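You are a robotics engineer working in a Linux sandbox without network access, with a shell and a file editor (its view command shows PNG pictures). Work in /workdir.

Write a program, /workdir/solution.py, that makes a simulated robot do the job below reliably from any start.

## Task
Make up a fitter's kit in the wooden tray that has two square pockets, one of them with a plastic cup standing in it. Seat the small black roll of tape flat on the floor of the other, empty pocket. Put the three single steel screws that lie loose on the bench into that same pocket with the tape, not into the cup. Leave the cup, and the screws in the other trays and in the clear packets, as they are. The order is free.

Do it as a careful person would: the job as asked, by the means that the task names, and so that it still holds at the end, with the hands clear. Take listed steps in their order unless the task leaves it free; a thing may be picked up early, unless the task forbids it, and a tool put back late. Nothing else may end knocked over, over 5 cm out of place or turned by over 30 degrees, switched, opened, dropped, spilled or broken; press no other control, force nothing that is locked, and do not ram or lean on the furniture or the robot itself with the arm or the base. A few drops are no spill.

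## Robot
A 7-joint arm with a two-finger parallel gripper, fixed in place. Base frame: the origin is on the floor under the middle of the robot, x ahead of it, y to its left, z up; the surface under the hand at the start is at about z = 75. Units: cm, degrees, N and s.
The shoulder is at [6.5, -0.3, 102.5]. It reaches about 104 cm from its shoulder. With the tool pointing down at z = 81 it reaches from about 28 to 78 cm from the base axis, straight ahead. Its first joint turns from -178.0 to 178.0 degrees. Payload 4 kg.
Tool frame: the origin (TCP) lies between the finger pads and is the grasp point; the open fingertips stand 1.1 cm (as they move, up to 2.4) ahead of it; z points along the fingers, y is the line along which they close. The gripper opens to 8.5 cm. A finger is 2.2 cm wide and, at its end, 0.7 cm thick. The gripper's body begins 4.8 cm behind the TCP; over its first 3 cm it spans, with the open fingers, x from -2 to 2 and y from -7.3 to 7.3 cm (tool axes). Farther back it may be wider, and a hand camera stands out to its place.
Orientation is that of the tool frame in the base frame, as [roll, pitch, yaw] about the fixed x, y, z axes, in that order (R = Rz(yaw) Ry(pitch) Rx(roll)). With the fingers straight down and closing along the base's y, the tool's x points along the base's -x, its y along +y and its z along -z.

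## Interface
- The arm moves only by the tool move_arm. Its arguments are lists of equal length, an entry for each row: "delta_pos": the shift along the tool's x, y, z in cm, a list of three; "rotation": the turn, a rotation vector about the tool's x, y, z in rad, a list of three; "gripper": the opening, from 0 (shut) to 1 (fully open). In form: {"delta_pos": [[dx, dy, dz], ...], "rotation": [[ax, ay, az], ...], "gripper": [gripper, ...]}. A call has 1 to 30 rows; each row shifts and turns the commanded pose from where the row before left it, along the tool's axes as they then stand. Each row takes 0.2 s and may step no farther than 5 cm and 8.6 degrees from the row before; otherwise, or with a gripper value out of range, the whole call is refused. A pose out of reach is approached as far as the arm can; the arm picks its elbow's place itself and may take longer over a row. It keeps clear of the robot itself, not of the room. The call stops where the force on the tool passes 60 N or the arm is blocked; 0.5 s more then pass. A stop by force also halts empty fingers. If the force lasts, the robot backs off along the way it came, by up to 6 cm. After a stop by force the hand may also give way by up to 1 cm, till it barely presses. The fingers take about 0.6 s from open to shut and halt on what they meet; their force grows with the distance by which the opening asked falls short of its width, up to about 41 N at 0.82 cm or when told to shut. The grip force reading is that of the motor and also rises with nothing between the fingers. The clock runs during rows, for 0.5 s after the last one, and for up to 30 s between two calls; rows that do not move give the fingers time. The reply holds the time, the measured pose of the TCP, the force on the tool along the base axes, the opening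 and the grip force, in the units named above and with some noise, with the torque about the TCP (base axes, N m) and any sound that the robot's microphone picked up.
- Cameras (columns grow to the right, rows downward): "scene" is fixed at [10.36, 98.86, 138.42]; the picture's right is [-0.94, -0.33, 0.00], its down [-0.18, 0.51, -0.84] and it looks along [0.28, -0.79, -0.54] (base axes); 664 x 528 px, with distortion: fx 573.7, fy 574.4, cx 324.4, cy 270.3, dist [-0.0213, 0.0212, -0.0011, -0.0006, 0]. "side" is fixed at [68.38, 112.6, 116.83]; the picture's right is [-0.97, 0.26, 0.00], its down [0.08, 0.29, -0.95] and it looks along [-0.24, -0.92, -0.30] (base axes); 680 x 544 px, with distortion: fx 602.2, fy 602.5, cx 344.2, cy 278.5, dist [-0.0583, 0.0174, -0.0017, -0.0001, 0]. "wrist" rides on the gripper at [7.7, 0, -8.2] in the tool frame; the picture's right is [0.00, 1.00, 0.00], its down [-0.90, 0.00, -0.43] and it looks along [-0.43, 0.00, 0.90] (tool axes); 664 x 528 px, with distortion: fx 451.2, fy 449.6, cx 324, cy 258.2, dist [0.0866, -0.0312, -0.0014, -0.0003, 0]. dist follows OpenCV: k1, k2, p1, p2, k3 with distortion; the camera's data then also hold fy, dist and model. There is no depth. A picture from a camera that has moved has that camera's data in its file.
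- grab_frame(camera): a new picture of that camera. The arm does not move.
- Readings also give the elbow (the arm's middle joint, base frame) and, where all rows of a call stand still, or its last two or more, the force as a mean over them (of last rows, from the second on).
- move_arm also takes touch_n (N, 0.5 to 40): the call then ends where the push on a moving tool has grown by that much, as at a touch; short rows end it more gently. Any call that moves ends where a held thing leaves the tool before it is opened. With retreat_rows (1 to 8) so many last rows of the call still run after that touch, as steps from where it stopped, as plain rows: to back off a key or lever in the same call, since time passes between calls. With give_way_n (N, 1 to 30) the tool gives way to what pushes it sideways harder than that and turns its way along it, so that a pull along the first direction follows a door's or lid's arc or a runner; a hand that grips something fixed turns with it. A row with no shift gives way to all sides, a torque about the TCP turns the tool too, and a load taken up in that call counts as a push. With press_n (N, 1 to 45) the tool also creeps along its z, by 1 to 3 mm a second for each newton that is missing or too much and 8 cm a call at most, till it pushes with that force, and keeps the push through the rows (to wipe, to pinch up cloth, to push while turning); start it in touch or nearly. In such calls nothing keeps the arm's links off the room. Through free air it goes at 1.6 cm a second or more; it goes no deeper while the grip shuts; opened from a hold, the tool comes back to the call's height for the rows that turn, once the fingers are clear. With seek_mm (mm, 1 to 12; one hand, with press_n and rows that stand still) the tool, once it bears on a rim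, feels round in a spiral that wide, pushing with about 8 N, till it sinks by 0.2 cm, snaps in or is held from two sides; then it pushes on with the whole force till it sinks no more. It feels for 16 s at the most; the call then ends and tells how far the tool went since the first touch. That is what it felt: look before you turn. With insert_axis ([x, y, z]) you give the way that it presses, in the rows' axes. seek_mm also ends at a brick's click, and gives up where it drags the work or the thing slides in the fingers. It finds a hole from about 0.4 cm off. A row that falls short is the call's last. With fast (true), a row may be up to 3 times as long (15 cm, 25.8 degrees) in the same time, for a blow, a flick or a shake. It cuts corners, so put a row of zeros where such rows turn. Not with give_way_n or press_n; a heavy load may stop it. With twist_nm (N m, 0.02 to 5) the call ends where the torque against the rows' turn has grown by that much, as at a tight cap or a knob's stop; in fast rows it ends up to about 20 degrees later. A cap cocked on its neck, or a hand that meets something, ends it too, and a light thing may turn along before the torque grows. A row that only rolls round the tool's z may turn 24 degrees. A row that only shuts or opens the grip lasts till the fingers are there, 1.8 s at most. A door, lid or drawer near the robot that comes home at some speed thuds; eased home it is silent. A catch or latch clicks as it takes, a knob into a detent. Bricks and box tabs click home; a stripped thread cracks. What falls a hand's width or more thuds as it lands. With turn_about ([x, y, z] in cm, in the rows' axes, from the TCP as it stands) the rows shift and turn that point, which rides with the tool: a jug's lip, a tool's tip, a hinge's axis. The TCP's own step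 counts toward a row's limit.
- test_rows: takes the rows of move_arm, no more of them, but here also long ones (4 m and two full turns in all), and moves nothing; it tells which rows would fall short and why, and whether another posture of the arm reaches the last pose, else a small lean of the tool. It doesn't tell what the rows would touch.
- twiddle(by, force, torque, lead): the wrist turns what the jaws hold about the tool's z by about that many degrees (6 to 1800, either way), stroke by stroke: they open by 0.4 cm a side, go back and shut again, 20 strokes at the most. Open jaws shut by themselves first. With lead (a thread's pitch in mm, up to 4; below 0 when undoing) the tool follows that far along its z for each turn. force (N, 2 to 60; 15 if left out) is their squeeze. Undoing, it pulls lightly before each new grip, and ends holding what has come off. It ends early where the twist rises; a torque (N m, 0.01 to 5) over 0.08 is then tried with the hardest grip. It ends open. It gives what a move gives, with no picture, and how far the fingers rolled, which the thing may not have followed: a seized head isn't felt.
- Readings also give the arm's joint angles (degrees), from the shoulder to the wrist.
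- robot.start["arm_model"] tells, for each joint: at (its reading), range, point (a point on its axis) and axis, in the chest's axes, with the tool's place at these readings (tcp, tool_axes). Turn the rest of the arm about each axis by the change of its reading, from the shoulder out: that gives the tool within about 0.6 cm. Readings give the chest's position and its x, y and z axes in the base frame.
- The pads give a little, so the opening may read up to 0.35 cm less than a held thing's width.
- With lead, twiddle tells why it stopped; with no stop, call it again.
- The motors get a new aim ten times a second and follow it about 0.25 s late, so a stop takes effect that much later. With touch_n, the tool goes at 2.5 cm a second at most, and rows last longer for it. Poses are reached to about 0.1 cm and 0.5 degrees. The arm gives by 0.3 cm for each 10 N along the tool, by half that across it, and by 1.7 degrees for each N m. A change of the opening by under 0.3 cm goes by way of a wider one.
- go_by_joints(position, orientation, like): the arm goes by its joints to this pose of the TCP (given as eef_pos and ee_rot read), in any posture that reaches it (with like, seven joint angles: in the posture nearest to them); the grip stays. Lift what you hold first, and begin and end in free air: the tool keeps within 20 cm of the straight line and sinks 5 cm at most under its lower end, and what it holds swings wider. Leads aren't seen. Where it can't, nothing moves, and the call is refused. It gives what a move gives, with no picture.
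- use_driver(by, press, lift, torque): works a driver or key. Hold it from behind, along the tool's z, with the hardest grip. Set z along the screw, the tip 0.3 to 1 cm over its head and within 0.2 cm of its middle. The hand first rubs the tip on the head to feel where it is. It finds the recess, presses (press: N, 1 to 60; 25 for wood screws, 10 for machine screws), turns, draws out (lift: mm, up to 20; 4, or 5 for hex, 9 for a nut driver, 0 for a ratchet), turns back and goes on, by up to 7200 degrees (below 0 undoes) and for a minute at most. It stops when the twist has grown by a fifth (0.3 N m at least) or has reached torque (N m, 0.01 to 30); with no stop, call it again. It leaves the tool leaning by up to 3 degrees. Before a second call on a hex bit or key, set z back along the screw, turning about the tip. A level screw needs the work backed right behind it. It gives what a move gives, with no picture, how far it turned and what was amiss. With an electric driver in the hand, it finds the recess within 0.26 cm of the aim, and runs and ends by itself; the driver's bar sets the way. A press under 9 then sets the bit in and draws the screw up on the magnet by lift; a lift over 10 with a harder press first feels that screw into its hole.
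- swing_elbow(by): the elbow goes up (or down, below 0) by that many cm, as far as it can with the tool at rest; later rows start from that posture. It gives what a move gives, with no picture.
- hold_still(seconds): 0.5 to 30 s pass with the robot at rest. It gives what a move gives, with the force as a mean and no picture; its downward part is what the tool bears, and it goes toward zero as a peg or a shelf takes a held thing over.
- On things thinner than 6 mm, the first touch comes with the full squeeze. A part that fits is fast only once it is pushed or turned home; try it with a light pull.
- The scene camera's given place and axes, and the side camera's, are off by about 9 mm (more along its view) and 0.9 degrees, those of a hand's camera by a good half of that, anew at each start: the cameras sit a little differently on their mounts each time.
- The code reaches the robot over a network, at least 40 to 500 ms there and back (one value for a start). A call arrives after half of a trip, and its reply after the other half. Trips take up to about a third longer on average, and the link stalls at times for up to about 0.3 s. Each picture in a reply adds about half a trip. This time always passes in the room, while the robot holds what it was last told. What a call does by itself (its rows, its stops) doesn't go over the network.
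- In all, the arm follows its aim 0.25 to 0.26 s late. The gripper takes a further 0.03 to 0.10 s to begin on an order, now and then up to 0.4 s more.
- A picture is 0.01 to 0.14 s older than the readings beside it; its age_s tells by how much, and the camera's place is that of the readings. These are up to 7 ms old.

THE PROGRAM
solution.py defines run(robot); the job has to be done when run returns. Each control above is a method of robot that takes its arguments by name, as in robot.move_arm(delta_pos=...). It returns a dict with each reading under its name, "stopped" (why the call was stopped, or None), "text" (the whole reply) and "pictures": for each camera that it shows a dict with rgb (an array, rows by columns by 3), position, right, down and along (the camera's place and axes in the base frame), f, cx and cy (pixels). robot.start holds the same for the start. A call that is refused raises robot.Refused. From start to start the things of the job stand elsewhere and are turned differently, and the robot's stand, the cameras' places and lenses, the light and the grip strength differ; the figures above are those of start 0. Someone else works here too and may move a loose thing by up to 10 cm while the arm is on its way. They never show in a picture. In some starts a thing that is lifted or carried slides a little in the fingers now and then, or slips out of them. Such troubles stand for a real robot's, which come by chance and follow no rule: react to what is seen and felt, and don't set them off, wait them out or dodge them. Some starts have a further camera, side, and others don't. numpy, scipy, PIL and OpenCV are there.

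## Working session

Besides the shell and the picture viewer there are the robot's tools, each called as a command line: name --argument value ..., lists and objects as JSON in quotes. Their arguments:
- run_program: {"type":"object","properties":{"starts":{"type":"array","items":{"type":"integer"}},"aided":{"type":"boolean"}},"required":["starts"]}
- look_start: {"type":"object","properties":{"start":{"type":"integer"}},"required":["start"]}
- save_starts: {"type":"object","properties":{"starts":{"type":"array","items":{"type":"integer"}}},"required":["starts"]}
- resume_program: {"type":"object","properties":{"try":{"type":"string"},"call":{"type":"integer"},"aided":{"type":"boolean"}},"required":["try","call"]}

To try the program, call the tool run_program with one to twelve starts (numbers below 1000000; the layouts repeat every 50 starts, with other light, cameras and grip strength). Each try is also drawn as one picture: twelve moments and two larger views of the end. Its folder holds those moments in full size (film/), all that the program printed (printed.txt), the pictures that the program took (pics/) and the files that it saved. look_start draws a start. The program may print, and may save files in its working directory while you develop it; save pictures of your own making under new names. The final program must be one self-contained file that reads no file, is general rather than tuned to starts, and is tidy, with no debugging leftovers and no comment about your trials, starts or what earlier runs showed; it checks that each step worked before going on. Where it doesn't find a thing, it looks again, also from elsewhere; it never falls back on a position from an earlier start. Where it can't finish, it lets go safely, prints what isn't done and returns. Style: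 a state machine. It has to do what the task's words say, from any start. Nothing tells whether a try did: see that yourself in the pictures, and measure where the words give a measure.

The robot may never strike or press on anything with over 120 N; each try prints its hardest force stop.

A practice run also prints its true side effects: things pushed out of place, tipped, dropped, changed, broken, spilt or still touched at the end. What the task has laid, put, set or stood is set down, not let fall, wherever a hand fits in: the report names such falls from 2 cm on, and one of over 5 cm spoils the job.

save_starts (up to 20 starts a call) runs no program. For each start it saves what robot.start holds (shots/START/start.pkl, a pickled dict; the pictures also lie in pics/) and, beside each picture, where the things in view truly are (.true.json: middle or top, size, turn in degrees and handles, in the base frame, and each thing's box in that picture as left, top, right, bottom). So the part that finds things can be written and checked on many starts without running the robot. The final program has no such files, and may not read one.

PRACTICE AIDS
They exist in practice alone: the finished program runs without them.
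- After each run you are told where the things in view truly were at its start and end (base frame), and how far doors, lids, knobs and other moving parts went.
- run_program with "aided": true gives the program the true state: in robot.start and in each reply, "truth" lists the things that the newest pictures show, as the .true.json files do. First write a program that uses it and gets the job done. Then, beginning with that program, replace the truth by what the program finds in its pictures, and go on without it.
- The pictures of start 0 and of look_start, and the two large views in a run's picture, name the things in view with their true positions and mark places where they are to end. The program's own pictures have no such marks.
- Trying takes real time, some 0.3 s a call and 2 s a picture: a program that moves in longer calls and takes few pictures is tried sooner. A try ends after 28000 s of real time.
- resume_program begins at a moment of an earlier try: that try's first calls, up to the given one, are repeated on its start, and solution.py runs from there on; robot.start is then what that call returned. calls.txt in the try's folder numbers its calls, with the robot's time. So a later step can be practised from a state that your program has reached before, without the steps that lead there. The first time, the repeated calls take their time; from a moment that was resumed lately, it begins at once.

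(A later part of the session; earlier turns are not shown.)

run_program --starts '[54,56,57,59,60,62,63,64,65,69]'

```text
start 54: the program ran to its end; ended at 212 s after 110 calls; force stops 0; side effects: none; picture: runs/017_start54/film.png
truly, at the start (base frame, cm): black insulating tape middle [30.2, 47.3, 75.9], turned -148.0 degrees; screw middle [44.6, 47.0, 75.2], turned -26.0 degrees; screw middle [37.0, 31.0, 75.2], turned -102.0 degrees; screw middle [28.4, 33.2, 75.2], turned -98.0 degrees; spare phone middle [31.4, 23.2, 75.5], turned -82.0 degrees
truly, at the end (base frame, cm): black insulating tape middle [80.0, 12.8, 76.6], turned 156.0 degrees; divided wooden tray near part top [81.4, 13.0, 75.7], turned 10.0 degrees; screw middle [84.1, 13.6, 75.9], turned -78.0 degrees; screw middle [83.5, 13.5, 75.9], turned -87.0 degrees; screw middle [84.7, 13.7, 75.9], turned -70.0 degrees; divided wooden tray middle [85.7, 13.8, 77.9], turned 10.0 degrees; plastic cup middle [90.4, 14.6, 79.5], turned -91.0 degrees; screw tray middle [79.8, 27.7, 77.9], turned -29.0 degrees; oil bottle cap middle [62.4, 15.5, 76.6], turned 111.0 degrees; clear wrapper middle [66.0, 24.4, 75.6], its own corners [[62.2, 24.5, 75.6], [66.6, 20.7, 76.4], [69.8, 24.1, 75.3], [65.3, 28.0, 76.2]], 100% lying open; blanking plate middle [98.3, 17.4, 76.5], turned 32.0 degrees; small oil bottle middle [60.3, 14.6, 76.5], turned 111.0 degrees; pink string middle [62.2, 19.1, 75.4]; blanking plate middle [100.5, 10.8, 76.1], turned 149.0 degrees; blanking plate middle [100.4, 15.3, 75.5], turned 8.0 degrees; piano switch rocker middle [72.5, 34.2, 76.6], turned to -0.0 degrees (shut 0.0, open 10.0)
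truly, parts that move: piano switch rocker turns from 0 (shut) to 10 (open) degrees: 0 at the start, 0 to 0 on the way, 0 at the end; piano switch rocker turns from 0 (shut) to 10 (open) degrees: 0 at the start, 0 to 0 on the way, 0 at the end; earbud case lid turns from 0 (shut) to 100 (open) degrees: -0 at the start, -0 to -0 on the way, -0 at the end; piano switch rocker turns from 0 (shut) to 10 (open) degrees: -0 at the start, -0 to -0 on the way, -0 at the end
V | i T c a s k | i p c a s k | i p c a s k | i p c a s k | .

start 56: the program ran to its end; ended at 203 s after 113 calls; force stops 0; side effects: none; picture: runs/017_start56/film.png
truly, at the start (base frame, cm): black insulating tape middle [28.7, 55.8, 75.9], turned 37.0 degrees; screw middle [39.4, 53.9, 75.2], turned -136.0 degrees; screw middle [35.0, 36.2, 75.2], turned -173.0 degrees; screw middle [38.5, 38.4, 75.2], turned -87.0 degrees; earbud case lid middle [39.9, 18.2, 77.4], turned to -0.0 degrees (shut 0.0, open 100.0); earbud case middle [39.9, 18.3, 76.0], turned -42.0 degrees; black phone middle [49.9, 15.1, 75.9], turned -71.0 degrees; green bottle cap middle [49.1, 26.2, 76.2], turned -90.0 degrees; jute sacking middle [52.4, -4.4, 76.0], its own corners [[32.2, 18.5, 75.3], [41.9, -34.6, 75.2], [74.9, -28.6, 75.4], [64.6, 22.3, 75.4]], 70% lying open; fennel sachet middle [50.5, 26.1, 75.4], its own corners [[46.4, 29.6, 75.4], [46.4, 22.6, 75.4], [54.5, 22.6, 75.4], [54.5, 29.6, 75.4]], 100% lying open; small oil bottle middle [60.3, 19.6, 76.5], turned 111.0 degrees; blanking plate middle [50.6, 30.0, 76.5], turned -180.0 degrees; blanking plate middle [45.4, 32.4, 76.8], turned 180.0 degrees; spare phone middle [31.4, 28.2, 75.5], turned -82.0 degrees; blanking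 plate middle [51.8, 33.5, 78.2], turned -97.0 degrees; oil bottle cap middle [62.4, 20.5, 76.6], turned 111.0 degrees
truly, at the end (base frame, cm): black insulating tape middle [79.9, 17.8, 76.6], turned -23.0 degrees; divided wooden tray near part top [81.3, 18.0, 75.7], turned 10.0 degrees; screw middle [83.5, 18.5, 75.9], turned 98.0 degrees; screw middle [84.0, 18.5, 75.9], turned 89.0 degrees; screw middle [84.5, 18.6, 75.9], turned -86.0 degrees; divided wooden tray middle [85.6, 18.7, 77.9], turned 10.0 degrees; plastic cup middle [90.3, 19.6, 79.5], turned -91.0 degrees; screw tray middle [79.8, 32.7, 77.9], turned -29.0 degrees; oil bottle cap middle [62.4, 20.5, 76.6], turned 111.0 degrees; clear wrapper middle [66.0, 29.4, 75.6], its own corners [[62.2, 29.5, 75.6], [66.6, 25.7, 76.4], [69.8, 29.1, 75.3], [65.3, 33.0, 76.2]], 100% lying open; blanking plate middle [98.3, 22.4, 76.5], turned 32.0 degrees; small oil bottle middle [60.3, 19.6, 76.5], turned 111.0 degrees; pink string middle [62.2, 24.1, 75.4]; blanking plate middle [100.5, 15.8, 76.1], turned 149.0 degrees; blanking plate middle [100.4, 20.3, 75.5], turned 8.0 degrees; piano switch rocker middle [72.5, 39.2, 76.6], turned to -0.0 degrees (shut 0.0, open 10.0)
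truly, parts that move: earbud case lid turns from 0 (shut) to 100 (open) degrees: -0 at the start, -0 to -0 on the way, -0 at the end; piano switch rocker turns from 0 (shut) to 10 (open) degrees: 0 at the start, 0 to 0 on the way, -0 at the end
V | i T c a s k | i p c a s k | i p c a s k | i p c a s k | .

start 57: the program ran to its end; ended at 226 s after 132 calls; force stops 0; side effects: none; picture: runs/017_start57/film.png
truly, at the start (base frame, cm): black insulating tape middle [30.7, 40.0, 75.9], turned -6.0 degrees; screw middle [44.5, 33.4, 75.2], turned 21.0 degrees; screw middle [38.5, 50.5, 75.2], turned 115.0 degrees; screw middle [39.6, 55.9, 75.2], turned 83.0 degrees; spare phone middle [31.4, 23.2, 75.5], turned -82.0 degrees; blanking plate middle [45.4, 27.4, 76.8], turned 180.0 degrees; blanking plate middle [51.8, 28.5, 78.2], turned -97.0 degrees; blanking plate middle [50.3, 27.7, 76.6], turned 37.0 degrees; earbud case lid middle [39.9, 13.2, 77.4], turned to -0.0 degrees (shut 0.0, open 100.0); blanking plate middle [50.6, 25.0, 76.5], turned -180.0 degrees; green bottle cap middle [49.1, 21.2, 76.2], turned -90.0 degrees; earbud case middle [39.9, 13.3, 76.0], turned -42.0 degrees; blanking plate middle [54.2, 28.9, 76.4], turned -97.0 degrees; fennel sachet middle [50.5, 21.1, 75.4], its own corners [[46.4, 24.6, 75.4], [46.4, 17.6, 75.4], [54.5, 17.6, 75.4], [54.5, 24.6, 75.4]], 100% lying open; blanking plate middle [57.6, 26.1, 77.4], turned 152.0 degrees; socket insert middle [57.1, 27.2, 76.0], turned 7.0 degrees
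truly, at the end (base frame, cm): black insulating tape middle [80.2, 12.4, 76.6], turned -62.0 degrees; divided wooden tray near part top [81.5, 12.9, 75.7], turned 11.0 degrees; screw middle [84.3, 13.6, 75.9], turned -82.0 degrees; screw middle [83.8, 13.4, 75.9], turned 97.0 degrees; screw middle [83.3, 13.2, 75.9], turned 106.0 degrees; divided wooden tray middle [85.8, 13.7, 77.9], turned 11.0 degrees; plastic cup middle [90.4, 14.6, 79.5], turned -91.0 degrees; screw tray middle [79.8, 27.7, 77.9], turned -29.0 degrees; oil bottle cap middle [62.4, 15.5, 76.6], turned 111.0 degrees; clear wrapper middle [66.0, 24.4, 75.6], its own corners [[62.2, 24.5, 75.6], [66.6, 20.7, 76.4], [69.8, 24.1, 75.3], [65.3, 28.0, 76.2]], 100% lying open; blanking plate middle [98.3, 17.4, 76.5], turned 32.0 degrees; small oil bottle middle [60.3, 14.6, 76.5], turned 111.0 degrees; pink string middle [62.2, 19.1, 75.4]; blanking plate middle [100.5, 10.8, 76.1], turned 149.0 degrees; blanking plate middle [100.4, 15.3, 75.5], turned 8.0 degrees; piano switch rocker middle [72.5, 34.2, 76.6], turned to -0.0 degrees (shut 0.0, open 10.0)
truly, parts that move: earbud case lid turns from 0 (shut) to 100 (open) degrees: -0 at the start, -0 to -0 on the way, -0 at the end; piano switch rocker turns from 0 (shut) to 10 (open) degrees: 0 at the start, 0 to 0 on the way, 0 at the end; piano switch rocker turns from 0 (shut) to 10 (open) degrees: 0 at the start, 0 to 0 on the way, 0 at the end; piano switch rocker turns from 0 (shut) to 10 (open) degrees: -0 at the start, -0 to -0 on the way, -0 at the end
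V | i T i i T c DROP i T c a s k | i p c a s k | i p c a s k | i p c a s k | .

start 59: the program ran to its end; ended at 281 s after 145 calls; force stops 0; side effects: none; picture: runs/017_start59/film.png
truly, at the start (base frame, cm): black insulating tape middle [36.6, 50.3, 75.9], turned -141.0 degrees; divided wooden tray near part top [81.5, 12.7, 75.7], turned 11.0 degrees; screw middle [40.4, 59.7, 75.2], turned -18.0 degrees; screw middle [36.9, 56.3, 75.2], turned 99.0 degrees; screw middle [23.2, 32.4, 75.2], turned -57.0 degrees; earbud case lid middle [39.9, 13.2, 77.4], turned to -0.0 degrees (shut 0.0, open 100.0); spare phone middle [31.4, 23.2, 75.5], turned -82.0 degrees; earbud case middle [39.9, 13.3, 76.0], turned -42.0 degrees; blanking plate middle [45.4, 27.4, 76.8], turned 180.0 degrees; green bottle cap middle [49.1, 21.2, 76.2], turned -90.0 degrees; blanking plate middle [51.8, 28.5, 78.2], turned -97.0 degrees; blanking plate middle [50.6, 25.0, 76.5], turned -180.0 degrees; blanking plate middle [50.3, 27.7, 76.6], turned 37.0 degrees; fennel sachet middle [50.5, 21.1, 75.4], its own corners [[46.4, 24.6, 75.4], [46.4, 17.6, 75.4], [54.5, 17.6, 75.4], [54.5, 24.6, 75.4]], 100% lying open; black phone middle [49.9, 10.1, 75.9], turned -71.0 degrees; blanking plate middle [54.2, 28.9, 76.4], turned -97.0 degrees
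truly, at the end (base frame, cm): black insulating tape middle [80.1, 12.6, 76.6], turned -170.0 degrees; divided wooden tray near part top [81.4, 12.8, 75.7], turned 11.0 degrees; screw middle [83.9, 13.5, 75.9], turned -82.0 degrees; screw middle [84.4, 13.4, 75.9], turned 97.0 degrees; screw middle [83.2, 13.3, 75.9], turned -90.0 degrees; divided wooden tray middle [85.7, 13.6, 77.9], turned 11.0 degrees; plastic cup middle [90.4, 14.6, 79.5], turned -91.0 degrees; screw tray middle [79.8, 27.7, 77.9], turned -29.0 degrees; oil bottle cap middle [62.4, 15.5, 76.6], turned 111.0 degrees; clear wrapper middle [66.0, 24.4, 75.6], its own corners [[62.2, 24.5, 75.6], [66.6, 20.7, 76.4], [69.8, 24.1, 75.3], [65.3, 28.0, 76.2]], 100% lying open; blanking plate middle [98.3, 17.4, 76.5], turned 32.0 degrees; small oil bottle middle [60.3, 14.6, 76.5], turned 111.0 degrees; pink string middle [62.2, 19.1, 75.4]; blanking plate middle [100.5, 10.8, 76.1], turned 149.0 degrees; blanking plate middle [100.4, 15.3, 75.5], turned 8.0 degrees; piano switch rocker middle [72.5, 34.2, 76.6], turned to -0.0 degrees (shut 0.0, open 10.0)
truly, parts that move: earbud case lid turns from 0 (shut) to 100 (open) degrees: -0 at the start, -0 to -0 on the way, -0 at the end; piano switch rocker turns from 0 (shut) to 10 (open) degrees: 0 at the start, 0 to 0 on the way, -0 at the end
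V | i T DROP HINDER SEARCH | i T i i T c a s k | i p c a s k | i p c a s k | i p c a s k | .

start 60: the program ran to its end; ended at 244 s after 119 calls; force stops 0; side effects: none; picture: runs/017_start60/film.png
truly, at the start (base frame, cm): black insulating tape middle [35.2, 31.6, 75.9], turned -38.0 degrees; divided wooden tray near part top [86.5, 7.7, 75.7], turned 11.0 degrees; screw middle [44.9, 48.3, 75.2], turned 97.0 degrees; screw middle [28.7, 40.1, 75.2], turned -164.0 degrees; screw middle [34.9, 50.9, 75.2], turned -103.0 degrees; earbud case lid middle [44.9, 8.2, 77.4], turned to -0.0 degrees (shut 0.0, open 100.0); earbud case middle [44.9, 8.4, 76.0], turned -42.0 degrees; black phone middle [54.9, 5.1, 75.9], turned -71.0 degrees; green bottle cap middle [54.1, 16.2, 76.2], turned -90.0 degrees; jute sacking middle [57.4, -14.4, 76.0], its own corners [[37.2, 8.5, 75.3], [46.9, -44.6, 75.2], [79.9, -38.6, 75.4], [69.6, 12.4, 75.4]], 70% lying open; fennel sachet middle [55.5, 16.1, 75.4], its own corners [[51.4, 19.6, 75.4], [51.4, 12.6, 75.4], [59.5, 12.6, 75.4], [59.5, 19.6, 75.4]], 100% lying open; small oil bottle middle [65.3, 9.7, 76.5], turned 111.0 degrees; blanking plate middle [55.6, 20.0, 76.5], turned -180.0 degrees; spare phone middle [36.4, 18.2, 75.5], turned -82.0 degrees; blanking plate middle [50.4, 22.4, 76.8], turned 180.0 degrees; blanking plate middle [56.8, 23.5, 78.2], turned -97.0 degrees
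truly, at the end (base frame, cm): black insulating tape middle [84.8, 7.9, 76.6], turned -74.0 degrees; divided wooden tray near part top [86.3, 8.1, 75.7], turned 10.0 degrees; screw middle [88.1, 8.5, 75.9], turned 102.0 degrees; screw middle [88.6, 8.6, 75.9], turned 95.0 degrees; screw middle [89.1, 8.7, 75.9], turned -80.0 degrees; divided wooden tray middle [90.5, 8.9, 77.9], turned 10.0 degrees; plastic cup middle [95.2, 9.7, 79.5], turned -91.0 degrees; screw tray middle [84.8, 22.7, 77.9], turned -29.0 degrees; oil bottle cap middle [67.4, 10.5, 76.6], turned 111.0 degrees; clear wrapper middle [70.9, 19.4, 75.6], its own corners [[67.2, 19.5, 75.6], [71.6, 15.7, 76.4], [74.8, 19.1, 75.3], [70.3, 23.1, 76.2]], 100% lying open; small oil bottle middle [65.3, 9.7, 76.5], turned 111.0 degrees; pink string middle [67.2, 14.1, 75.4]; blanking plate middle [103.3, 12.4, 76.5], turned 32.0 degrees; blanking plate middle [105.5, 5.8, 76.1], turned 149.0 degrees; blanking plate middle [105.4, 10.3, 75.5], turned 8.0 degrees; piano switch rocker middle [77.5, 29.2, 76.6], turned to -0.0 degrees (shut 0.0, open 10.0)
truly, parts that move: earbud case lid turns from 0 (shut) to 100 (open) degrees: -0 at the start, -0 to -0 on the way, -0 at the end; piano switch rocker turns from 0 (shut) to 10 (open) degrees: -0 at the start, -0 to -0 on the way, -0 at the end
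V | i T c a s k | i p c a s k | i p c a s k | i p c a s k | .

start 62: the program ran to its end; ended at 227 s after 131 calls; force stops 0; side effects: none; picture: runs/017_start62/film.png
truly, at the start (base frame, cm): black insulating tape middle [42.7, 33.9, 75.9], turned -133.0 degrees; divided wooden tray near part top [81.5, 12.7, 75.7], turned 11.0 degrees; screw middle [29.9, 57.4, 75.2], turned -44.0 degrees; screw middle [43.3, 64.2, 75.2], turned 3.0 degrees; screw middle [30.9, 48.9, 75.2], turned -122.0 degrees; blanking plate middle [51.8, 28.5, 78.2], turned -97.0 degrees; blanking plate middle [45.4, 27.4, 76.8], turned 180.0 degrees; blanking plate middle [50.6, 25.0, 76.5], turned -180.0 degrees; blanking plate middle [50.3, 27.7, 76.6], turned 37.0 degrees; green bottle cap middle [49.1, 21.2, 76.2], turned -90.0 degrees; blanking plate middle [57.6, 26.1, 77.4], turned 152.0 degrees; blanking plate middle [54.2, 28.9, 76.4], turned -97.0 degrees; fennel sachet middle [50.5, 21.1, 75.4], its own corners [[46.4, 24.6, 75.4], [46.4, 17.6, 75.4], [54.5, 17.6, 75.4], [54.5, 24.6, 75.4]], 100% lying open; socket insert middle [57.1, 27.2, 76.0], turned 7.0 degrees; earbud case lid middle [39.9, 13.2, 77.4], turned to -0.0 degrees (shut 0.0, open 100.0); earbud case middle [39.9, 13.3, 76.0], turned -42.0 degrees
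truly, at the end (base frame, cm): black insulating tape middle [80.1, 12.5, 76.6], turned -130.0 degrees; divided wooden tray near part top [81.4, 12.7, 75.7], turned 11.0 degrees; screw middle [83.2, 13.3, 75.9], turned -87.0 degrees; screw middle [84.7, 13.5, 75.9], turned -78.0 degrees; screw middle [84.2, 13.1, 75.9], turned 99.0 degrees; divided wooden tray middle [85.7, 13.6, 77.9], turned 11.0 degrees; plastic cup middle [90.3, 14.5, 79.5], turned -90.0 degrees; screw tray middle [79.8, 27.7, 77.9], turned -29.0 degrees; oil bottle cap middle [62.4, 15.5, 76.6], turned 111.0 degrees; clear wrapper middle [66.0, 24.4, 75.6], its own corners [[62.2, 24.5, 75.6], [66.6, 20.7, 76.4], [69.8, 24.1, 75.3], [65.3, 28.0, 76.2]], 100% lying open; blanking plate middle [98.3, 17.4, 76.5], turned 32.0 degrees; small oil bottle middle [60.3, 14.6, 76.5], turned 111.0 degrees; pink string middle [62.2, 19.1, 75.4]; blanking plate middle [100.5, 10.8, 76.1], turned 149.0 degrees; blanking plate middle [100.4, 15.3, 75.5], turned 8.0 degrees; piano switch rocker middle [72.5, 34.2, 76.6], turned to -0.0 degrees (shut 0.0, open 10.0)
truly, parts that move: earbud case lid turns from 0 (shut) to 100 (open) degrees: -0 at the start, -0 to -0 on the way, -0 at the end; piano switch rocker turns from 0 (shut) to 10 (open) degrees: 0 at the start, 0 to 0 on the way, -0 at the end; piano switch rocker turns from 0 (shut) to 10 (open) degrees: 0 at the start, 0 to 0 on the way, 0 at the end; piano switch rocker turns from 0 (shut) to 10 (open) degrees: 0 at the start, 0 to 0 on the way, 0 at the end
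V | i T i i T c a s k | i p c a s k | i d i p c a s k | i p c a s k | .

start 63: the program ran to its end; ended at 224 s after 110 calls; force stops 0; side effects: none; picture: runs/017_start63/film.png
truly, at the start (base frame, cm): black insulating tape middle [34.3, 49.2, 75.9], turned 71.0 degrees; screw middle [26.3, 36.5, 75.2], turned -171.0 degrees; screw middle [30.4, 37.2, 75.2], turned 131.0 degrees; screw middle [27.7, 46.9, 75.2], turned 30.0 degrees; blanking plate middle [51.8, 23.5, 78.2], turned -97.0 degrees; blanking plate middle [45.4, 22.4, 76.8], turned 180.0 degrees; blanking plate middle [50.3, 22.7, 76.6], turned 37.0 degrees; blanking plate middle [54.2, 23.9, 76.4], turned -97.0 degrees; blanking plate middle [50.6, 20.0, 76.5], turned -180.0 degrees; blanking plate middle [57.6, 21.1, 77.4], turned 152.0 degrees; green bottle cap middle [49.1, 16.2, 76.2], turned -90.0 degrees; socket insert middle [57.1, 22.2, 76.0], turned 7.0 degrees; fennel sachet middle [50.5, 16.1, 75.4], its own corners [[46.4, 19.6, 75.4], [46.4, 12.6, 75.4], [54.5, 12.6, 75.4], [54.5, 19.6, 75.4]], 100% lying open; spare phone middle [31.4, 18.2, 75.5], turned -82.0 degrees; piano switch rocker middle [62.9, 42.3, 77.1], turned to 0.0 degrees (shut 0.0, open 10.0); earbud case lid middle [39.9, 8.2, 77.4], turned to -0.0 degrees (shut 0.0, open 100.0)
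truly, at the end (base frame, cm): black insulating tape middle [80.1, 7.7, 76.6], turned 20.0 degrees; divided wooden tray near part top [81.4, 7.9, 75.7], turned 10.0 degrees; screw middle [83.9, 8.5, 75.9], turned 97.0 degrees; screw middle [83.4, 8.1, 75.9], turned 107.0 degrees; screw middle [84.4, 8.7, 75.9], turned -81.0 degrees; divided wooden tray middle [85.7, 8.7, 77.9], turned 10.0 degrees; plastic cup middle [90.4, 9.5, 79.5], turned -91.0 degrees; screw tray middle [79.8, 22.7, 77.9], turned -29.0 degrees; oil bottle cap middle [62.4, 10.5, 76.6], turned 111.0 degrees; clear wrapper middle [66.0, 19.4, 75.6], its own corners [[62.2, 19.5, 75.6], [66.6, 15.7, 76.4], [69.8, 19.1, 75.3], [65.3, 23.0, 76.2]], 100% lying open; blanking plate middle [98.3, 12.4, 76.5], turned 32.0 degrees; small oil bottle middle [60.3, 9.6, 76.5], turned 111.0 degrees; pink string middle [62.2, 14.1, 75.4]; blanking plate middle [100.5, 5.8, 76.1], turned 149.0 degrees; blanking plate middle [100.4, 10.3, 75.5], turned 8.0 degrees; piano switch rocker middle [72.5, 29.2, 76.6], turned to -0.0 degrees (shut 0.0, open 10.0)
truly, parts that move: piano switch rocker turns from 0 (shut) to 10 (open) degrees: 0 at the start, 0 to 0 on the way, -0 at the end; earbud case lid turns from 0 (shut) to 100 (open) degrees: -0 at the start, -0 to -0 on the way, -0 at the end; piano switch rocker turns from 0 (shut) to 10 (open) degrees: 0 at the start, 0 to 0 on the way, 0 at the end; piano switch rocker turns from 0 (shut) to 10 (open) degrees: 0 at the start, 0 to 0 on the way, 0 at the end
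V | i T c a s k | i p c a s k | i p c a s k | i p c a s k | .

start 64: the program ran to its end; ended at 237 s after 113 calls; force stops 0; side effects: none; picture: runs/017_start64/film.png
truly, at the start (base frame, cm): black insulating tape middle [50.1, 39.9, 76.0], turned 6.0 degrees; screw middle [42.9, 54.1, 75.2], turned 30.0 degrees; screw middle [50.0, 48.5, 75.2], turned 117.0 degrees; screw middle [30.1, 47.2, 75.2], turned -34.0 degrees; spare phone middle [36.4, 18.2, 75.5], turned -82.0 degrees; blanking plate middle [50.4, 22.4, 76.8], turned 180.0 degrees
truly, at the end (base frame, cm): black insulating tape middle [84.7, 7.2, 76.6], turned -25.0 degrees; divided wooden tray near part top [86.3, 7.6, 75.7], turned 12.0 degrees; screw middle [89.0, 8.2, 75.9], turned -77.0 degrees; screw middle [89.7, 8.1, 75.9], turned 100.0 degrees; screw middle [88.4, 8.0, 75.9], turned -79.0 degrees; divided wooden tray middle [90.5, 8.4, 77.9], turned 12.0 degrees; plastic cup middle [95.2, 9.4, 79.5], turned -89.0 degrees; screw tray middle [84.8, 22.7, 77.9], turned -29.0 degrees; oil bottle cap middle [67.4, 10.5, 76.6], turned 111.0 degrees; clear wrapper middle [70.9, 19.4, 75.6], its own corners [[67.2, 19.5, 75.6], [71.6, 15.7, 76.4], [74.8, 19.1, 75.3], [70.3, 23.1, 76.2]], 100% lying open; blanking plate middle [103.3, 12.4, 76.5], turned 32.0 degrees; small oil bottle middle [65.3, 9.7, 76.5], turned 111.0 degrees; pink string middle [67.2, 14.1, 75.4]; blanking plate middle [105.5, 5.8, 76.1], turned 149.0 degrees; blanking plate middle [105.4, 10.3, 75.5], turned 8.0 degrees; piano switch rocker middle [77.5, 29.2, 76.6], turned to -0.0 degrees (shut 0.0, open 10.0)
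truly, parts that move: earbud case lid turns from 0 (shut) to 100 (open) degrees: -0 at the start, -0 to -0 on the way, -0 at the end; piano switch rocker turns from 0 (shut) to 10 (open) degrees: -0 at the start, -0 to -0 on the way, -0 at the end; piano switch rocker turns from 0 (shut) to 10 (open) degrees: 0 at the start, 0 to 0 on the way, 0 at the end; piano switch rocker turns from 0 (shut) to 10 (open) degrees: -0 at the start, -0 to -0 on the way, -0 at the end; piano switch rocker turns from 0 (shut) to 10 (open) degrees: 0 at the start, 0 to 0 on the way, 0 at the end
V | i T c a s k | i p c a s k | i p c a s k | i p c a s k | .

start 65: the program ran to its end; ended at 263 s after 134 calls; force stops 0; side effects: none; picture: runs/017_start65/film.png
truly, at the start (base frame, cm): black insulating tape middle [31.1, 55.2, 75.9], turned 95.0 degrees; screw middle [25.9, 60.6, 75.2], turned 139.0 degrees; screw middle [34.6, 32.5, 75.2], turned 76.0 degrees; screw middle [37.2, 49.0, 75.2], turned 76.0 degrees; black phone middle [49.9, 10.1, 75.9], turned -71.0 degrees; earbud case lid middle [39.9, 13.2, 77.4], turned to -0.0 degrees (shut 0.0, open 100.0); green bottle cap middle [49.1, 21.2, 76.2], turned -90.0 degrees; small oil bottle middle [60.3, 14.6, 76.5], turned 111.0 degrees; fennel sachet middle [50.5, 21.1, 75.4], its own corners [[46.4, 24.6, 75.4], [46.4, 17.6, 75.4], [54.5, 17.6, 75.4], [54.5, 24.6, 75.4]], 100% lying open; blanking plate middle [50.6, 25.0, 76.5], turned -180.0 degrees; blanking plate middle [51.8, 28.5, 78.2], turned -97.0 degrees; earbud case middle [39.9, 13.3, 76.0], turned -42.0 degrees; oil bottle cap middle [62.4, 15.5, 76.6], turned 111.0 degrees; blanking plate middle [57.6, 26.1, 77.4], turned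 152.0 degrees; blanking plate middle [45.4, 27.4, 76.8], turned 180.0 degrees; blanking plate middle [50.3, 27.7, 76.6], turned 37.0 degrees
truly, at the end (base frame, cm): black insulating tape middle [80.0, 12.5, 76.6], turned 47.0 degrees; divided wooden tray near part top [81.4, 12.7, 75.7], turned 11.0 degrees; screw middle [83.7, 13.2, 75.9], turned 109.0 degrees; screw middle [84.2, 13.3, 75.9], turned 102.0 degrees; screw middle [84.7, 13.3, 75.9], turned 90.0 degrees; divided wooden tray middle [85.7, 13.5, 77.9], turned 11.0 degrees; plastic cup middle [90.3, 14.4, 79.5], turned -90.0 degrees; screw tray middle [79.8, 27.7, 77.9], turned -29.0 degrees; oil bottle cap middle [62.4, 15.5, 76.6], turned 111.0 degrees; clear wrapper middle [66.0, 24.4, 75.6], its own corners [[62.2, 24.5, 75.6], [66.6, 20.7, 76.4], [69.8, 24.1, 75.3], [65.3, 28.0, 76.2]], 100% lying open; blanking plate middle [98.3, 17.4, 76.5], turned 32.0 degrees; small oil bottle middle [60.3, 14.6, 76.5], turned 111.0 degrees; pink string middle [62.2, 19.1, 75.4]; blanking plate middle [100.5, 10.8, 76.1], turned 149.0 degrees; blanking plate middle [100.4, 15.3, 75.5], turned 8.0 degrees; blanking plate middle [102.4, 13.2, 76.5], turned -32.0 degrees
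truly, parts that move: earbud case lid turns from 0 (shut) to 100 (open) degrees: -0 at the start, -0 to -0 on the way, -0 at the end; piano switch rocker turns from 0 (shut) to 10 (open) degrees: 0 at the start, 0 to 0 on the way, 0 at the end; piano switch rocker turns from 0 (shut) to 10 (open) degrees: 0 at the start, 0 to 0 on the way, 0 at the end; piano switch rocker turns from 0 (shut) to 10 (open) degrees: -0 at the start, -0 to -0 on the way, 0 at the end
V | i T c DROP i HINDER SEARCH | i T c a s k | i p c a s k | i p c a s k | i p c a s k | .

start 69: the program ran to its end; ended at 189 s after 103 calls; force stops 0; side effects: screw was dropped, not set down; screw was let fall 9 cm into its place; picture: runs/017_start69/film.png
truly, at the start (base frame, cm): black insulating tape middle [31.9, 54.9, 75.9], turned 180.0 degrees; divided wooden tray near part top [81.5, 12.7, 75.7], turned 11.0 degrees; screw middle [36.4, 31.4, 75.2], turned -49.0 degrees; screw middle [45.8, 56.6, 75.2], turned 164.0 degrees; screw middle [43.8, 44.8, 75.2], turned 52.0 degrees; spare phone middle [31.4, 23.2, 75.5], turned -82.0 degrees
truly, at the end (base frame, cm): black insulating tape middle [80.2, 12.4, 76.6], turned 119.0 degrees; divided wooden tray near part top [81.5, 12.6, 75.7], turned 12.0 degrees; screw middle [83.7, 13.1, 75.9], turned -82.0 degrees; screw middle [73.0, 11.1, 75.4], turned -165.0 degrees; screw middle [84.4, 13.1, 75.9], turned 101.0 degrees; divided wooden tray middle [85.8, 13.5, 77.9], turned 12.0 degrees; plastic cup middle [90.4, 14.5, 79.5], turned -90.0 degrees; screw tray middle [79.8, 27.7, 77.9], turned -29.0 degrees; oil bottle cap middle [62.4, 15.5, 76.6], turned 111.0 degrees; blanking plate middle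 [98.3, 17.4, 76.5], turned 32.0 degrees; clear wrapper middle [65.9, 24.4, 75.6], its own corners [[62.2, 24.5, 75.6], [66.6, 20.7, 76.4], [69.8, 24.1, 75.3], [65.3, 28.1, 76.2]], 100% lying open; small oil bottle middle [60.3, 14.7, 76.5], turned 111.0 degrees; pink string middle [62.2, 19.1, 75.4]; blanking plate middle [100.5, 10.8, 76.1], turned 149.0 degrees; blanking plate middle [100.4, 15.3, 75.5], turned 8.0 degrees; blanking plate middle [102.4, 13.2, 76.5], turned -32.0 degrees
truly, parts that move: piano switch rocker turns from 0 (shut) to 10 (open) degrees: 0 at the start, 0 to 0 on the way, -0 at the end; earbud case lid turns from 0 (shut) to 100 (open) degrees: -0 at the start, -0 to -0 on the way, -0 at the end
V | i T c a s k | i p c a s k | i p c a s k | i p c a DROP k | .
```

```bash
cd /workdir; cut -c1-175 runs/017_start69/trace.txt | tail -36; echo; echo 59; cut -c1-175 runs/017_start59/trace.txt | sed -n 20,78p
```

```text
   t159 tip [84.13 13.08 83.04] err 0.14 F [0.0, -0.5, -0.2] open 2.37/0N j [ 15  69  28  27 -29  72  10]  
CHECK_POCKET misses 0 drags 0 balks 0 searches 0 in 1
   t160 tip [83.64 12.98 85.4 ] err 0.18 F [0.9, -0.3, -0.3] open 2.37/0N j [ 15  67  28  27 -28  74  10]  
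   t161 tip [80.01 12.28 88.15] err 0.08 F [-1.1, -0.1, -0.1] open 8.55/0N j [ 22  50  28  70 -38  38  28]  
   view 15
  sightings (45.80,56.49) 0.37 cpu 0.1
  tray (81.48,12.51) 11.5 s0.67 c0.69 level 75.28 offset -0.50 mount 
CHOOSE misses 0 drags 0 balks 0 searches 0 in 2
  target (45.80,56.49) 162 s0.37 
INSPECT misses 0 drags 0 balks 0 searches 0 in 2
   t166 tip [44.72 54.98 86.89] err 0.26 F [-0.8, 0.3, -0.4] open 8.55/0N j [ 68  45  25  77 -26  43  18]  
   view 16
  target (45.84,56.49) 165 s0.35 
PINCH_SCREW misses 0 drags 0 balks 0 searches 0 in 2
   t170 tip [46.03 56.64 78.68] err 0.26 F [-0.3, 1.1, 0.1] open 2.92/0N j [ 60  67  20  36 -19  78  28]  
   t172 tip [45.8  56.38 76.02] err 0.13 F [0.6, -0.3, 0.0] open 2.92/0N j [ 61  68  20  40 -19  74  28] {'touch_n': 2.5} 
   t174 tip [45.81 56.42 75.19] err 0.72 F [-0.1, -0.2, 0.7] open 2.92/0N j [ 60  69  20  40 -19  74  28] {'touch_n': 2.5} stopped in row 7: the force on the tool changed by
   t175 tip [45.82 56.44 75.17] err 0.05 F [1.1, 0.5, 0.9] open 1.72/2N j [ 60  68  20  40 -19  74  28]  
   t176 tip [45.81 56.4  78.43] err 0.13 F [-0.2, 0.3, 0.2] open 1.72/2N j [ 60  67  20  38 -18  77  28]  
CARRY misses 0 drags 0 balks 0 searches 0 in 2
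   t177 tip [45.83 56.45 82.93] err 0.07 F [0.3, -0.6, 0.8] open 1.72/2N j [ 60  65  19  34 -18  83  27]  
   t179 tip [42.65 51.9  82.89] err 0.03 F [0.1, -0.8, -0.1] open 1.72/3N j [ 67  44  22  82 -23  42  17]  
   t182 tip [69.04 10.08 82.9 ] err 0.34 F [-0.5, 0.0, 0.9] open 1.72/2N j [ 24  46  29  81 -32  46  26]  
AIM misses 0 drags 0 balks 0 searches 0 in 2
   t184 tip [77.33 11.73 85.61] err 0.24 F [0.4, -0.4, 0.0] open 1.60/0N j [ 22  55  32  56 -31  61  18]  
  tray (81.48,12.51) 11.5 s0.67 c0.69 level 75.28 offset -0.50 mount 
AFTER_DROP misses 0 drags 0 balks 0 searches 0 in 2
CHECK_POCKET misses 0 drags 0 balks 0 searches 0 in 2
   t186 tip [80.02 12.19 88.13] err 0.07 F [0.2, 0.6, 0.2] open 8.46/0N j [ 24  50  33  71 -44  39  31]  
   view 17
  sightings  cpu 0.1
  tray (81.48,12.52) 11.5 s0.68 c0.71 level 75.28 offset -0.50 mount 
CHOOSE misses 0 drags 0 balks 0 searches 0 in 3
  target (45.84,56.49) 165 s0.35 
FINISH misses 0 drags 0 balks 0 searches 0 in 3
   t189 tip [80.13 12.19 97.28] err 0.10 F [1.5, -0.5, -0.4] open 8.46/0N j [ 25  46  36  63 -38  51  24]  

59
INSPECT misses 0 drags 0 balks 0 searches 0 in 0
   t51 tip [35.35 48.89 86.98] err 0.28 F [0.0, 0.8, 0.2] open 8.54/0N j [61 32  4 99 -4 29  4]  
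   view 7
  target (36.58,50.32) 0 s0.93 
GRIP_TAPE misses 0 drags 0 balks 0 searches 0 in 0
   t54 tip [37.02 50.55 79.8 ] err 0.27 F [1.0, -0.9, 0.9] open 6.83/0N j [61 45  5 84 -6 42  5]  
   t57 tip [36.59 50.59 76.38] err 0.24 F [0.3, -0.2, -0.6] open 6.79/0N j [61 48  5 86 -6 37  4] {'touch_n': 2.5} 
   t58 tip [36.62 50.65 75.97] err 0.01 F [0.5, -1.1, 0.4] open 4.88/24N j [61 48  5 86 -6 37  4]  
   t60 tip [36.91 50.8  79.22] err 0.11 F [0.5, -0.1, -0.3] open 3.76/0N j [61 45  5 84 -5 42  4]  
AFTER_DROP misses 0 drags 0 balks 0 searches 0 in 0
   t61 tip [36.9  50.85 79.65] err 3.12 F [0.1, -0.4, 1.2] open 3.84/0N j [61 45  5 84 -5 42  4]  stopped in row 2: the held thing left the tool; th
AFTER_HINDRANCE misses 0 drags 0 balks 0 searches 0 in 0
   t62 tip [36.76 50.64 86.85] err 0.26 F [0.0, 0.4, 0.5] open 3.84/0N j [61 39  5 80 -4 52  3]  
SEARCH misses 0 drags 0 balks 0 searches 0 in 0
   t64 tip [36.77 50.75 96.97] err 0.21 F [0.1, 0.2, -0.5] open 3.84/0N j [61 34  5 70 -3 67  2]  
   t67 tip [ 37.17  58.7  107.32] err 0.12 F [0.5, 0.0, 0.4] open 8.51/0N j [66 27  6 72 -4 51  3]  
   view 8
   t71 tip [ 25.97  37.45 111.32] err 0.12 F [-0.6, 0.9, -0.7] open 8.51/0N j [ 65  -3   3 101   0  57   1]  
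   view 9
   t76 tip [ 45.22  28.65 111.23] err 0.17 F [0.4, -0.2, 0.4] open 8.51/0N j [49  5 15 93 -2 58  2]  
   view 10
   t80 tip [ 71.43  11.24 109.28] err 0.39 F [0.3, 0.7, -0.3] open 8.51/0N j [ 27  24  27  78 -19  45  14]  
   view 11
  sightings (36.39,49.32) 0.96 (91.36,15.27) 0.56 (58.86,14.76) 0.51 cpu 2.4
CHOOSE misses 0 drags 0 balks 0 searches 1 in 0
  target (36.39,49.32) 0 s0.96 
INSPECT misses 0 drags 0 balks 0 searches 1 in 0
   t89 tip [35.65 47.79 87.03] err 0.36 F [0.4, -0.4, -0.8] open 8.51/0N j [ 65  32  10 101 -12  28  11]  
   view 12
  target (36.40,49.29) 0 s0.90 
GRIP_TAPE misses 0 drags 0 balks 0 searches 1 in 0
   t93 tip [36.52 49.46 79.98] err 0.23 F [0.4, -0.1, -0.2] open 6.83/0N j [ 64  44  10  87 -12  41  10]  
   t95 tip [36.6  49.87 76.48] err 0.23 F [0.7, 0.4, 0.0] open 6.83/0N j [ 65  48  11  87 -13  37  10] {'touch_n': 2.5} 
   t97 tip [36.64 49.97 75.91] err 0.03 F [-0.1, 0.3, -0.9] open 3.83/0N j [ 65  48  11  87 -13  37  10]  
   t98 tip [36.59 49.89 76.5 ] err 0.00 F [0.1, 0.4, -0.1] open 6.83/0N j [ 65  48  11  87 -13  37  10]  
   t100 tip [36.62 49.64 79.97] err 0.06 F [0.1, 0.0, 0.7] open 6.83/0N j [ 65  44  12  87 -12  41  10]  
INSPECT misses 1 drags 0 balks 0 searches 1 in 0
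   t101 tip [36.63 49.63 85.27] err 0.19 F [0.1, -0.4, -0.1] open 6.83/0N j [ 65  40  12  84 -11  48   8]  
   t102 tip [35.46 47.6  87.02] err 0.12 F [-0.5, 0.0, -0.4] open 8.54/0N j [ 66  31  11 102 -12  28  10]  
   view 13
  target (27.90,45.32) 0 s0.89 
INSPECT misses 1 drags 0 balks 0 searches 1 in 0
   t106 tip [27.01 43.53 87.01] err 0.04 F [0.4, 0.0, -1.1] open 8.54/0N j [ 70  24   8 116 -11  21  11]  
   view 14
  target (27.86,45.28) 0 s0.86 
GRIP_TAPE misses 1 drags 0 balks 0 searches 1 in 0
   t110 tip [28.04 45.4  79.96] err 0.23 F [0.0, -0.8, -0.6] open 6.82/0N j [ 87  40  29 101 -20  38 -31]  
   t112 tip [28.26 45.25 76.45] err 0.18 F [0.2, 0.4, 0.8] open 6.82/0N j [ 85  44  27 102 -22  33 -29] {'touch_n': 2.5} 
   t114 tip [28.33 45.28 76.04] err 0.05 F [-0.1, 0.4, 1.0] open 4.70/19N j [ 86  44  27 102 -22  33 -30]  
   t115 tip [28.39 45.44 79.48] err 0.09 F [0.3, 0.3, -0.6] open 4.70/19N j [ 86  40  28 100 -20  38 -30]  
CARRY misses 1 drags 0 balks 0 searches 1 in 0
   t116 tip [28.34 45.48 82.59] err 0.18 F [0.4, 0.0, -0.6] open 4.70/20N j [ 87  38  30  99 -18  43 -32]  
   t119 tip [34.22 57.25 82.98] err 0.33 F [-0.5, -0.1, -0.8] open 4.70/20N j [ 71  48  14  72 -13  52   9]  
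   t124 tip [68.6  10.31 82.88] err 0.32 F [0.3, -0.5, 0.4] open 4.62/23N j [ 21  48  23  73 -22  54  17]  
AIM misses 1 drags 0 balks 0 searches 1 in 0
   t126 tip [77.71 11.59 85.23] err 0.38 F [0.7, -0.1, -0.7] open 4.62/23N j [ 16  61  23  40 -22  73  11]  
   view 15
  tray (81.56,12.69) 11.3 s0.64 c0.15 level 75.16 offset -0.35 mount 
SET_DOWN misses 1 drags 0 balks 0 searches 1 in 0
```

```bash
cd /workdir; echo 57; cut -c1-175 runs/017_start57/trace.txt | sed -n 20,62p; echo 65; cut -c1-175 runs/017_start65/trace.txt | sed -n 24,44p; echo 62;  cut -c1-175 runs/017_start62/trace.txt | sed -n 20,42p
```

```text
57
INSPECT misses 0 drags 0 balks 0 searches 0 in 0
   t47 tip [30.11 38.44 86.95] err 0.40 F [0.1, 0.3, 0.0] open 8.52/0N j [ 60  21   3 121  -3  18   4]  
   view 7
  target (30.73,39.98) 0 s0.87 
GRIP_TAPE misses 0 drags 0 balks 0 searches 0 in 0
   t49 tip [30.82 40.28 80.01] err 0.15 F [0.1, 0.7, -0.1] open 6.85/0N j [ 61  34   4 110  -6  28   5]  
   t52 tip [30.98 40.43 76.38] err 0.13 F [0.7, -0.6, 0.0] open 6.81/0N j [ 60  38   3 111  -6  22   6] {'touch_n': 2.5} 
   t53 tip [31.02 40.51 75.78] err 0.01 F [0.0, -0.2, 0.3] open 3.82/0N j [ 61  38   4 110  -6  23   6]  
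   t55 tip [30.98 40.43 76.38] err 0.01 F [-0.1, -0.1, -0.2] open 6.80/0N j [ 61  38   4 110  -6  23   6]  
   t56 tip [30.85 40.35 80.05] err 0.13 F [-0.5, 1.0, -0.3] open 6.80/0N j [ 62  34   5 110  -5  27   5]  
INSPECT misses 1 drags 0 balks 0 searches 0 in 0
   t57 tip [30.93 40.43 85.6 ] err 0.13 F [1.0, -0.1, -0.1] open 6.80/0N j [ 62  28   5 106  -4  37   4]  
   t58 tip [29.72 38.39 87.  ] err 0.13 F [-0.3, -0.9, -0.1] open 8.52/0N j [ 61  20   4 122  -5  18   5]  
   view 8
  target (26.35,48.30) 0 s0.96 
INSPECT misses 1 drags 0 balks 0 searches 0 in 0
   t61 tip [25.5  46.38 87.02] err 0.11 F [1.0, 0.8, -0.1] open 8.52/0N j [ 69  26   2 112  -3  23   2]  
   view 9
  target (26.29,48.35) 0 s0.92 
GRIP_TAPE misses 1 drags 0 balks 0 searches 0 in 0
   t64 tip [26.7  48.62 79.82] err 0.20 F [-0.6, 0.1, -0.3] open 6.81/0N j [ 85  42  22  96 -13  39 -37]  
   t66 tip [26.78 48.35 76.58] err 0.21 F [-0.1, 0.6, -0.4] open 6.81/0N j [ 84  45  21  97 -14  35 -36] {'touch_n': 2.5} 
   t68 tip [26.82 48.38 76.14] err 0.04 F [-0.4, 0.6, -0.3] open 4.68/32N j [ 84  45  21  97 -14  35 -36]  
   t69 tip [26.65 48.58 79.49] err 0.12 F [0.1, -0.3, 0.3] open 4.68/0N j [ 85  41  22  96 -12  39 -37]  
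CARRY misses 1 drags 0 balks 0 searches 0 in 0
   t70 tip [26.62 48.56 81.92] err 0.80 F [-0.9, -0.1, -0.3] open 3.80/0N j [ 85  39  23  95 -11  43 -38]  stopped in row 2: the held thing left the tool; th
AFTER_DROP misses 1 drags 0 balks 0 searches 0 in 0
   t71 tip [26.62 48.49 82.8 ] err 0.07 F [0.5, 0.2, -0.4] open 3.80/0N j [ 86  38  23  94 -11  44 -38]  
INSPECT misses 0 drags 0 balks 0 searches 0 in 0
   t72 tip [26.61 48.63 85.65] err 0.17 F [-0.2, 0.1, 1.0] open 3.80/0N j [ 86  36  24  92 -10  48 -39]  
   t74 tip [25.85 46.67 86.9 ] err 0.14 F [-0.3, -0.2, -0.3] open 8.49/0N j [ 69  26   3 112  -4  22   4]  
   view 10
  target (26.56,48.02) 0 s0.92 
GRIP_TAPE misses 0 drags 0 balks 0 searches 0 in 0
   t76 tip [26.63 48.48 79.91] err 0.14 F [1.0, 0.6, 0.7] open 6.84/0N j [68 39  3 99 -4 34  4]  
   t78 tip [26.86 48.14 76.59] err 0.32 F [-0.6, -0.4, 0.0] open 6.84/0N j [ 68  42   3 100  -4  28   4] {'touch_n': 2.5} 
   t80 tip [26.88 48.21 76.19] err 0.05 F [0.5, -0.2, 0.8] open 4.85/36N j [ 69  42   3 100  -4  29   3]  
   t81 tip [26.76 48.57 79.69] err 0.18 F [0.5, 0.5, -1.0] open 4.78/36N j [70 38  4 99 -5 34  4]  
CARRY misses 0 drags 0 balks 0 searches 0 in 0
   t82 tip [26.86 48.59 82.75] err 0.13 F [-0.8, 0.1, 0.0] open 4.78/35N j [70 36  5 97 -4 39  4]  
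   t84 tip [30.95 58.59 82.59] err 0.31 F [-0.1, 0.0, -1.0] open 4.78/35N j [69 48  4 72 -4 52  3]  
   t89 tip [68.72  9.96 82.82] err 0.16 F [-0.2, 0.0, -0.7] open 4.78/35N j [ 16  48  15  72 -15  53  13]  
AIM misses 0 drags 0 balks 0 searches 0 in 0
65
GRIP_TAPE misses 0 drags 0 balks 0 searches 0 in 0
   t56 tip [31.23 55.71 79.99] err 0.15 F [0.4, -0.5, 0.0] open 6.80/0N j [67 47  3 80 -3 44  2]  
   t58 tip [31.34 55.67 76.3 ] err 0.11 F [-0.7, 0.1, 0.5] open 6.80/0N j [67 50  3 81 -3 40  3] {'touch_n': 2.5} 
   t60 tip [31.34 55.72 75.84] err 0.03 F [1.3, -0.4, -0.1] open 4.82/24N j [67 50  2 81 -4 40  3]  
   t61 tip [31.47 55.62 79.46] err 0.13 F [0.1, -0.4, 0.6] open 4.82/24N j [67 47  3 80 -3 44  2]  
CARRY misses 0 drags 0 balks 0 searches 0 in 0
   t62 tip [31.6  55.67 82.62] err 0.12 F [0.1, -0.3, 0.6] open 3.87/0N j [67 45  3 78 -3 48  2]  
AFTER_DROP misses 0 drags 0 balks 0 searches 0 in 0
INSPECT misses 0 drags 0 balks 0 searches 0 in 0
   t63 tip [31.61 55.7  82.63] err 2.82 F [0.5, -0.2, -0.5] open 3.78/0N j [67 45  3 78 -3 48  2]  stopped in row 1: the held thing left the tool; th
  target (31.60,55.67) 0 s1.00 
AFTER_HINDRANCE misses 0 drags 0 balks 0 searches 0 in 0
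   t64 tip [31.64 55.58 87.02] err 0.13 F [0.0, 0.0, 0.2] open 3.84/0N j [67 42  3 75 -2 54  2]  
SEARCH misses 0 drags 0 balks 0 searches 0 in 0
   t66 tip [31.72 55.74 97.15] err 0.17 F [-0.4, -0.1, -0.9] open 3.84/0N j [66 37  3 64 -2 70  1]  
   t69 tip [ 37.25  58.76 107.33] err 0.09 F [-0.3, -0.3, -0.1] open 8.49/0N j [65 27  6 71 -4 51  3]  
   view 8
   t74 tip [ 25.98  37.48 111.19] err 0.05 F [0.3, -0.1, -0.2] open 8.49/0N j [ 66  -3   4 101   0  57   0]  
   view 9
   t78 tip [ 45.01  28.45 111.43] err 0.31 F [-0.4, 0.5, -0.3] open 8.49/0N j [50  4 15 93 -2 58  1]  
   view 10
62
INSPECT misses 0 drags 0 balks 0 searches 0 in 0
   t47 tip [41.08 32.51 86.96] err 0.13 F [0.0, -0.3, 0.3] open 8.51/0N j [ 48  23   7 117  -9  20   9]  
   view 7
  target (42.70,33.86) 0 s0.93 
GRIP_TAPE misses 0 drags 0 balks 0 searches 0 in 0
   t50 tip [43.1  34.16 80.14] err 0.22 F [-0.1, 0.1, -0.6] open 6.82/0N j [ 48  36   7 103  -8  32   8]  
   t52 tip [42.84 34.17 76.34] err 0.20 F [0.7, 0.4, -0.4] open 6.82/0N j [ 47  40   6 105  -9  26   8] {'touch_n': 2.5} 
   t54 tip [43.01 34.2  75.74] err 0.09 F [0.1, 0.2, -0.4] open 3.79/0N j [ 47  40   7 105  -9  26   8]  
   t55 tip [42.94 34.13 76.34] err 0.01 F [0.0, 0.8, -0.3] open 6.80/0N j [ 47  40   7 105  -9  26   8]  
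   t56 tip [43.07 34.13 79.95] err 0.07 F [0.9, 0.3, -0.3] open 6.80/0N j [ 47  36   7 104  -8  31   8]  
INSPECT misses 1 drags 0 balks 0 searches 0 in 0
   t57 tip [43.05 34.2  85.47] err 0.08 F [0.9, 0.0, -0.2] open 6.80/0N j [ 49  31   9 101  -8  40   8]  
   t58 tip [41.16 32.53 87.08] err 0.11 F [0.1, 0.6, 0.4] open 8.52/0N j [ 48  23   8 116  -9  21   9]  
   view 8
  target (34.00,31.93) 0 s0.99 
INSPECT misses 1 drags 0 balks 0 searches 0 in 0
   t61 tip [32.71 30.36 87.02] err 0.07 F [-0.1, -0.1, 0.6] open 8.52/0N j [ 54  16   7 130  -7  15   7]  
   view 9
  target (33.99,31.94) 0 s0.90 
GRIP_TAPE misses 1 drags 0 balks 0 searches 0 in 0
   t64 tip [34.46 32.01 79.9 ] err 0.06 F [-0.4, -0.8, -0.5] open 6.78/0N j [ 72  33  26 116 -16  29 -32]  
   t66 tip [34.47 31.95 76.31] err 0.13 F [1.1, 1.5, -0.3] open 6.78/0N j [ 70  37  23 117 -18  22 -32] {'touch_n': 2.5} 
   t68 tip [34.54 31.93 75.84] err 0.04 F [0.7, 0.0, -0.4] open 4.76/37N j [ 70  37  23 117 -18  22 -32]  
```

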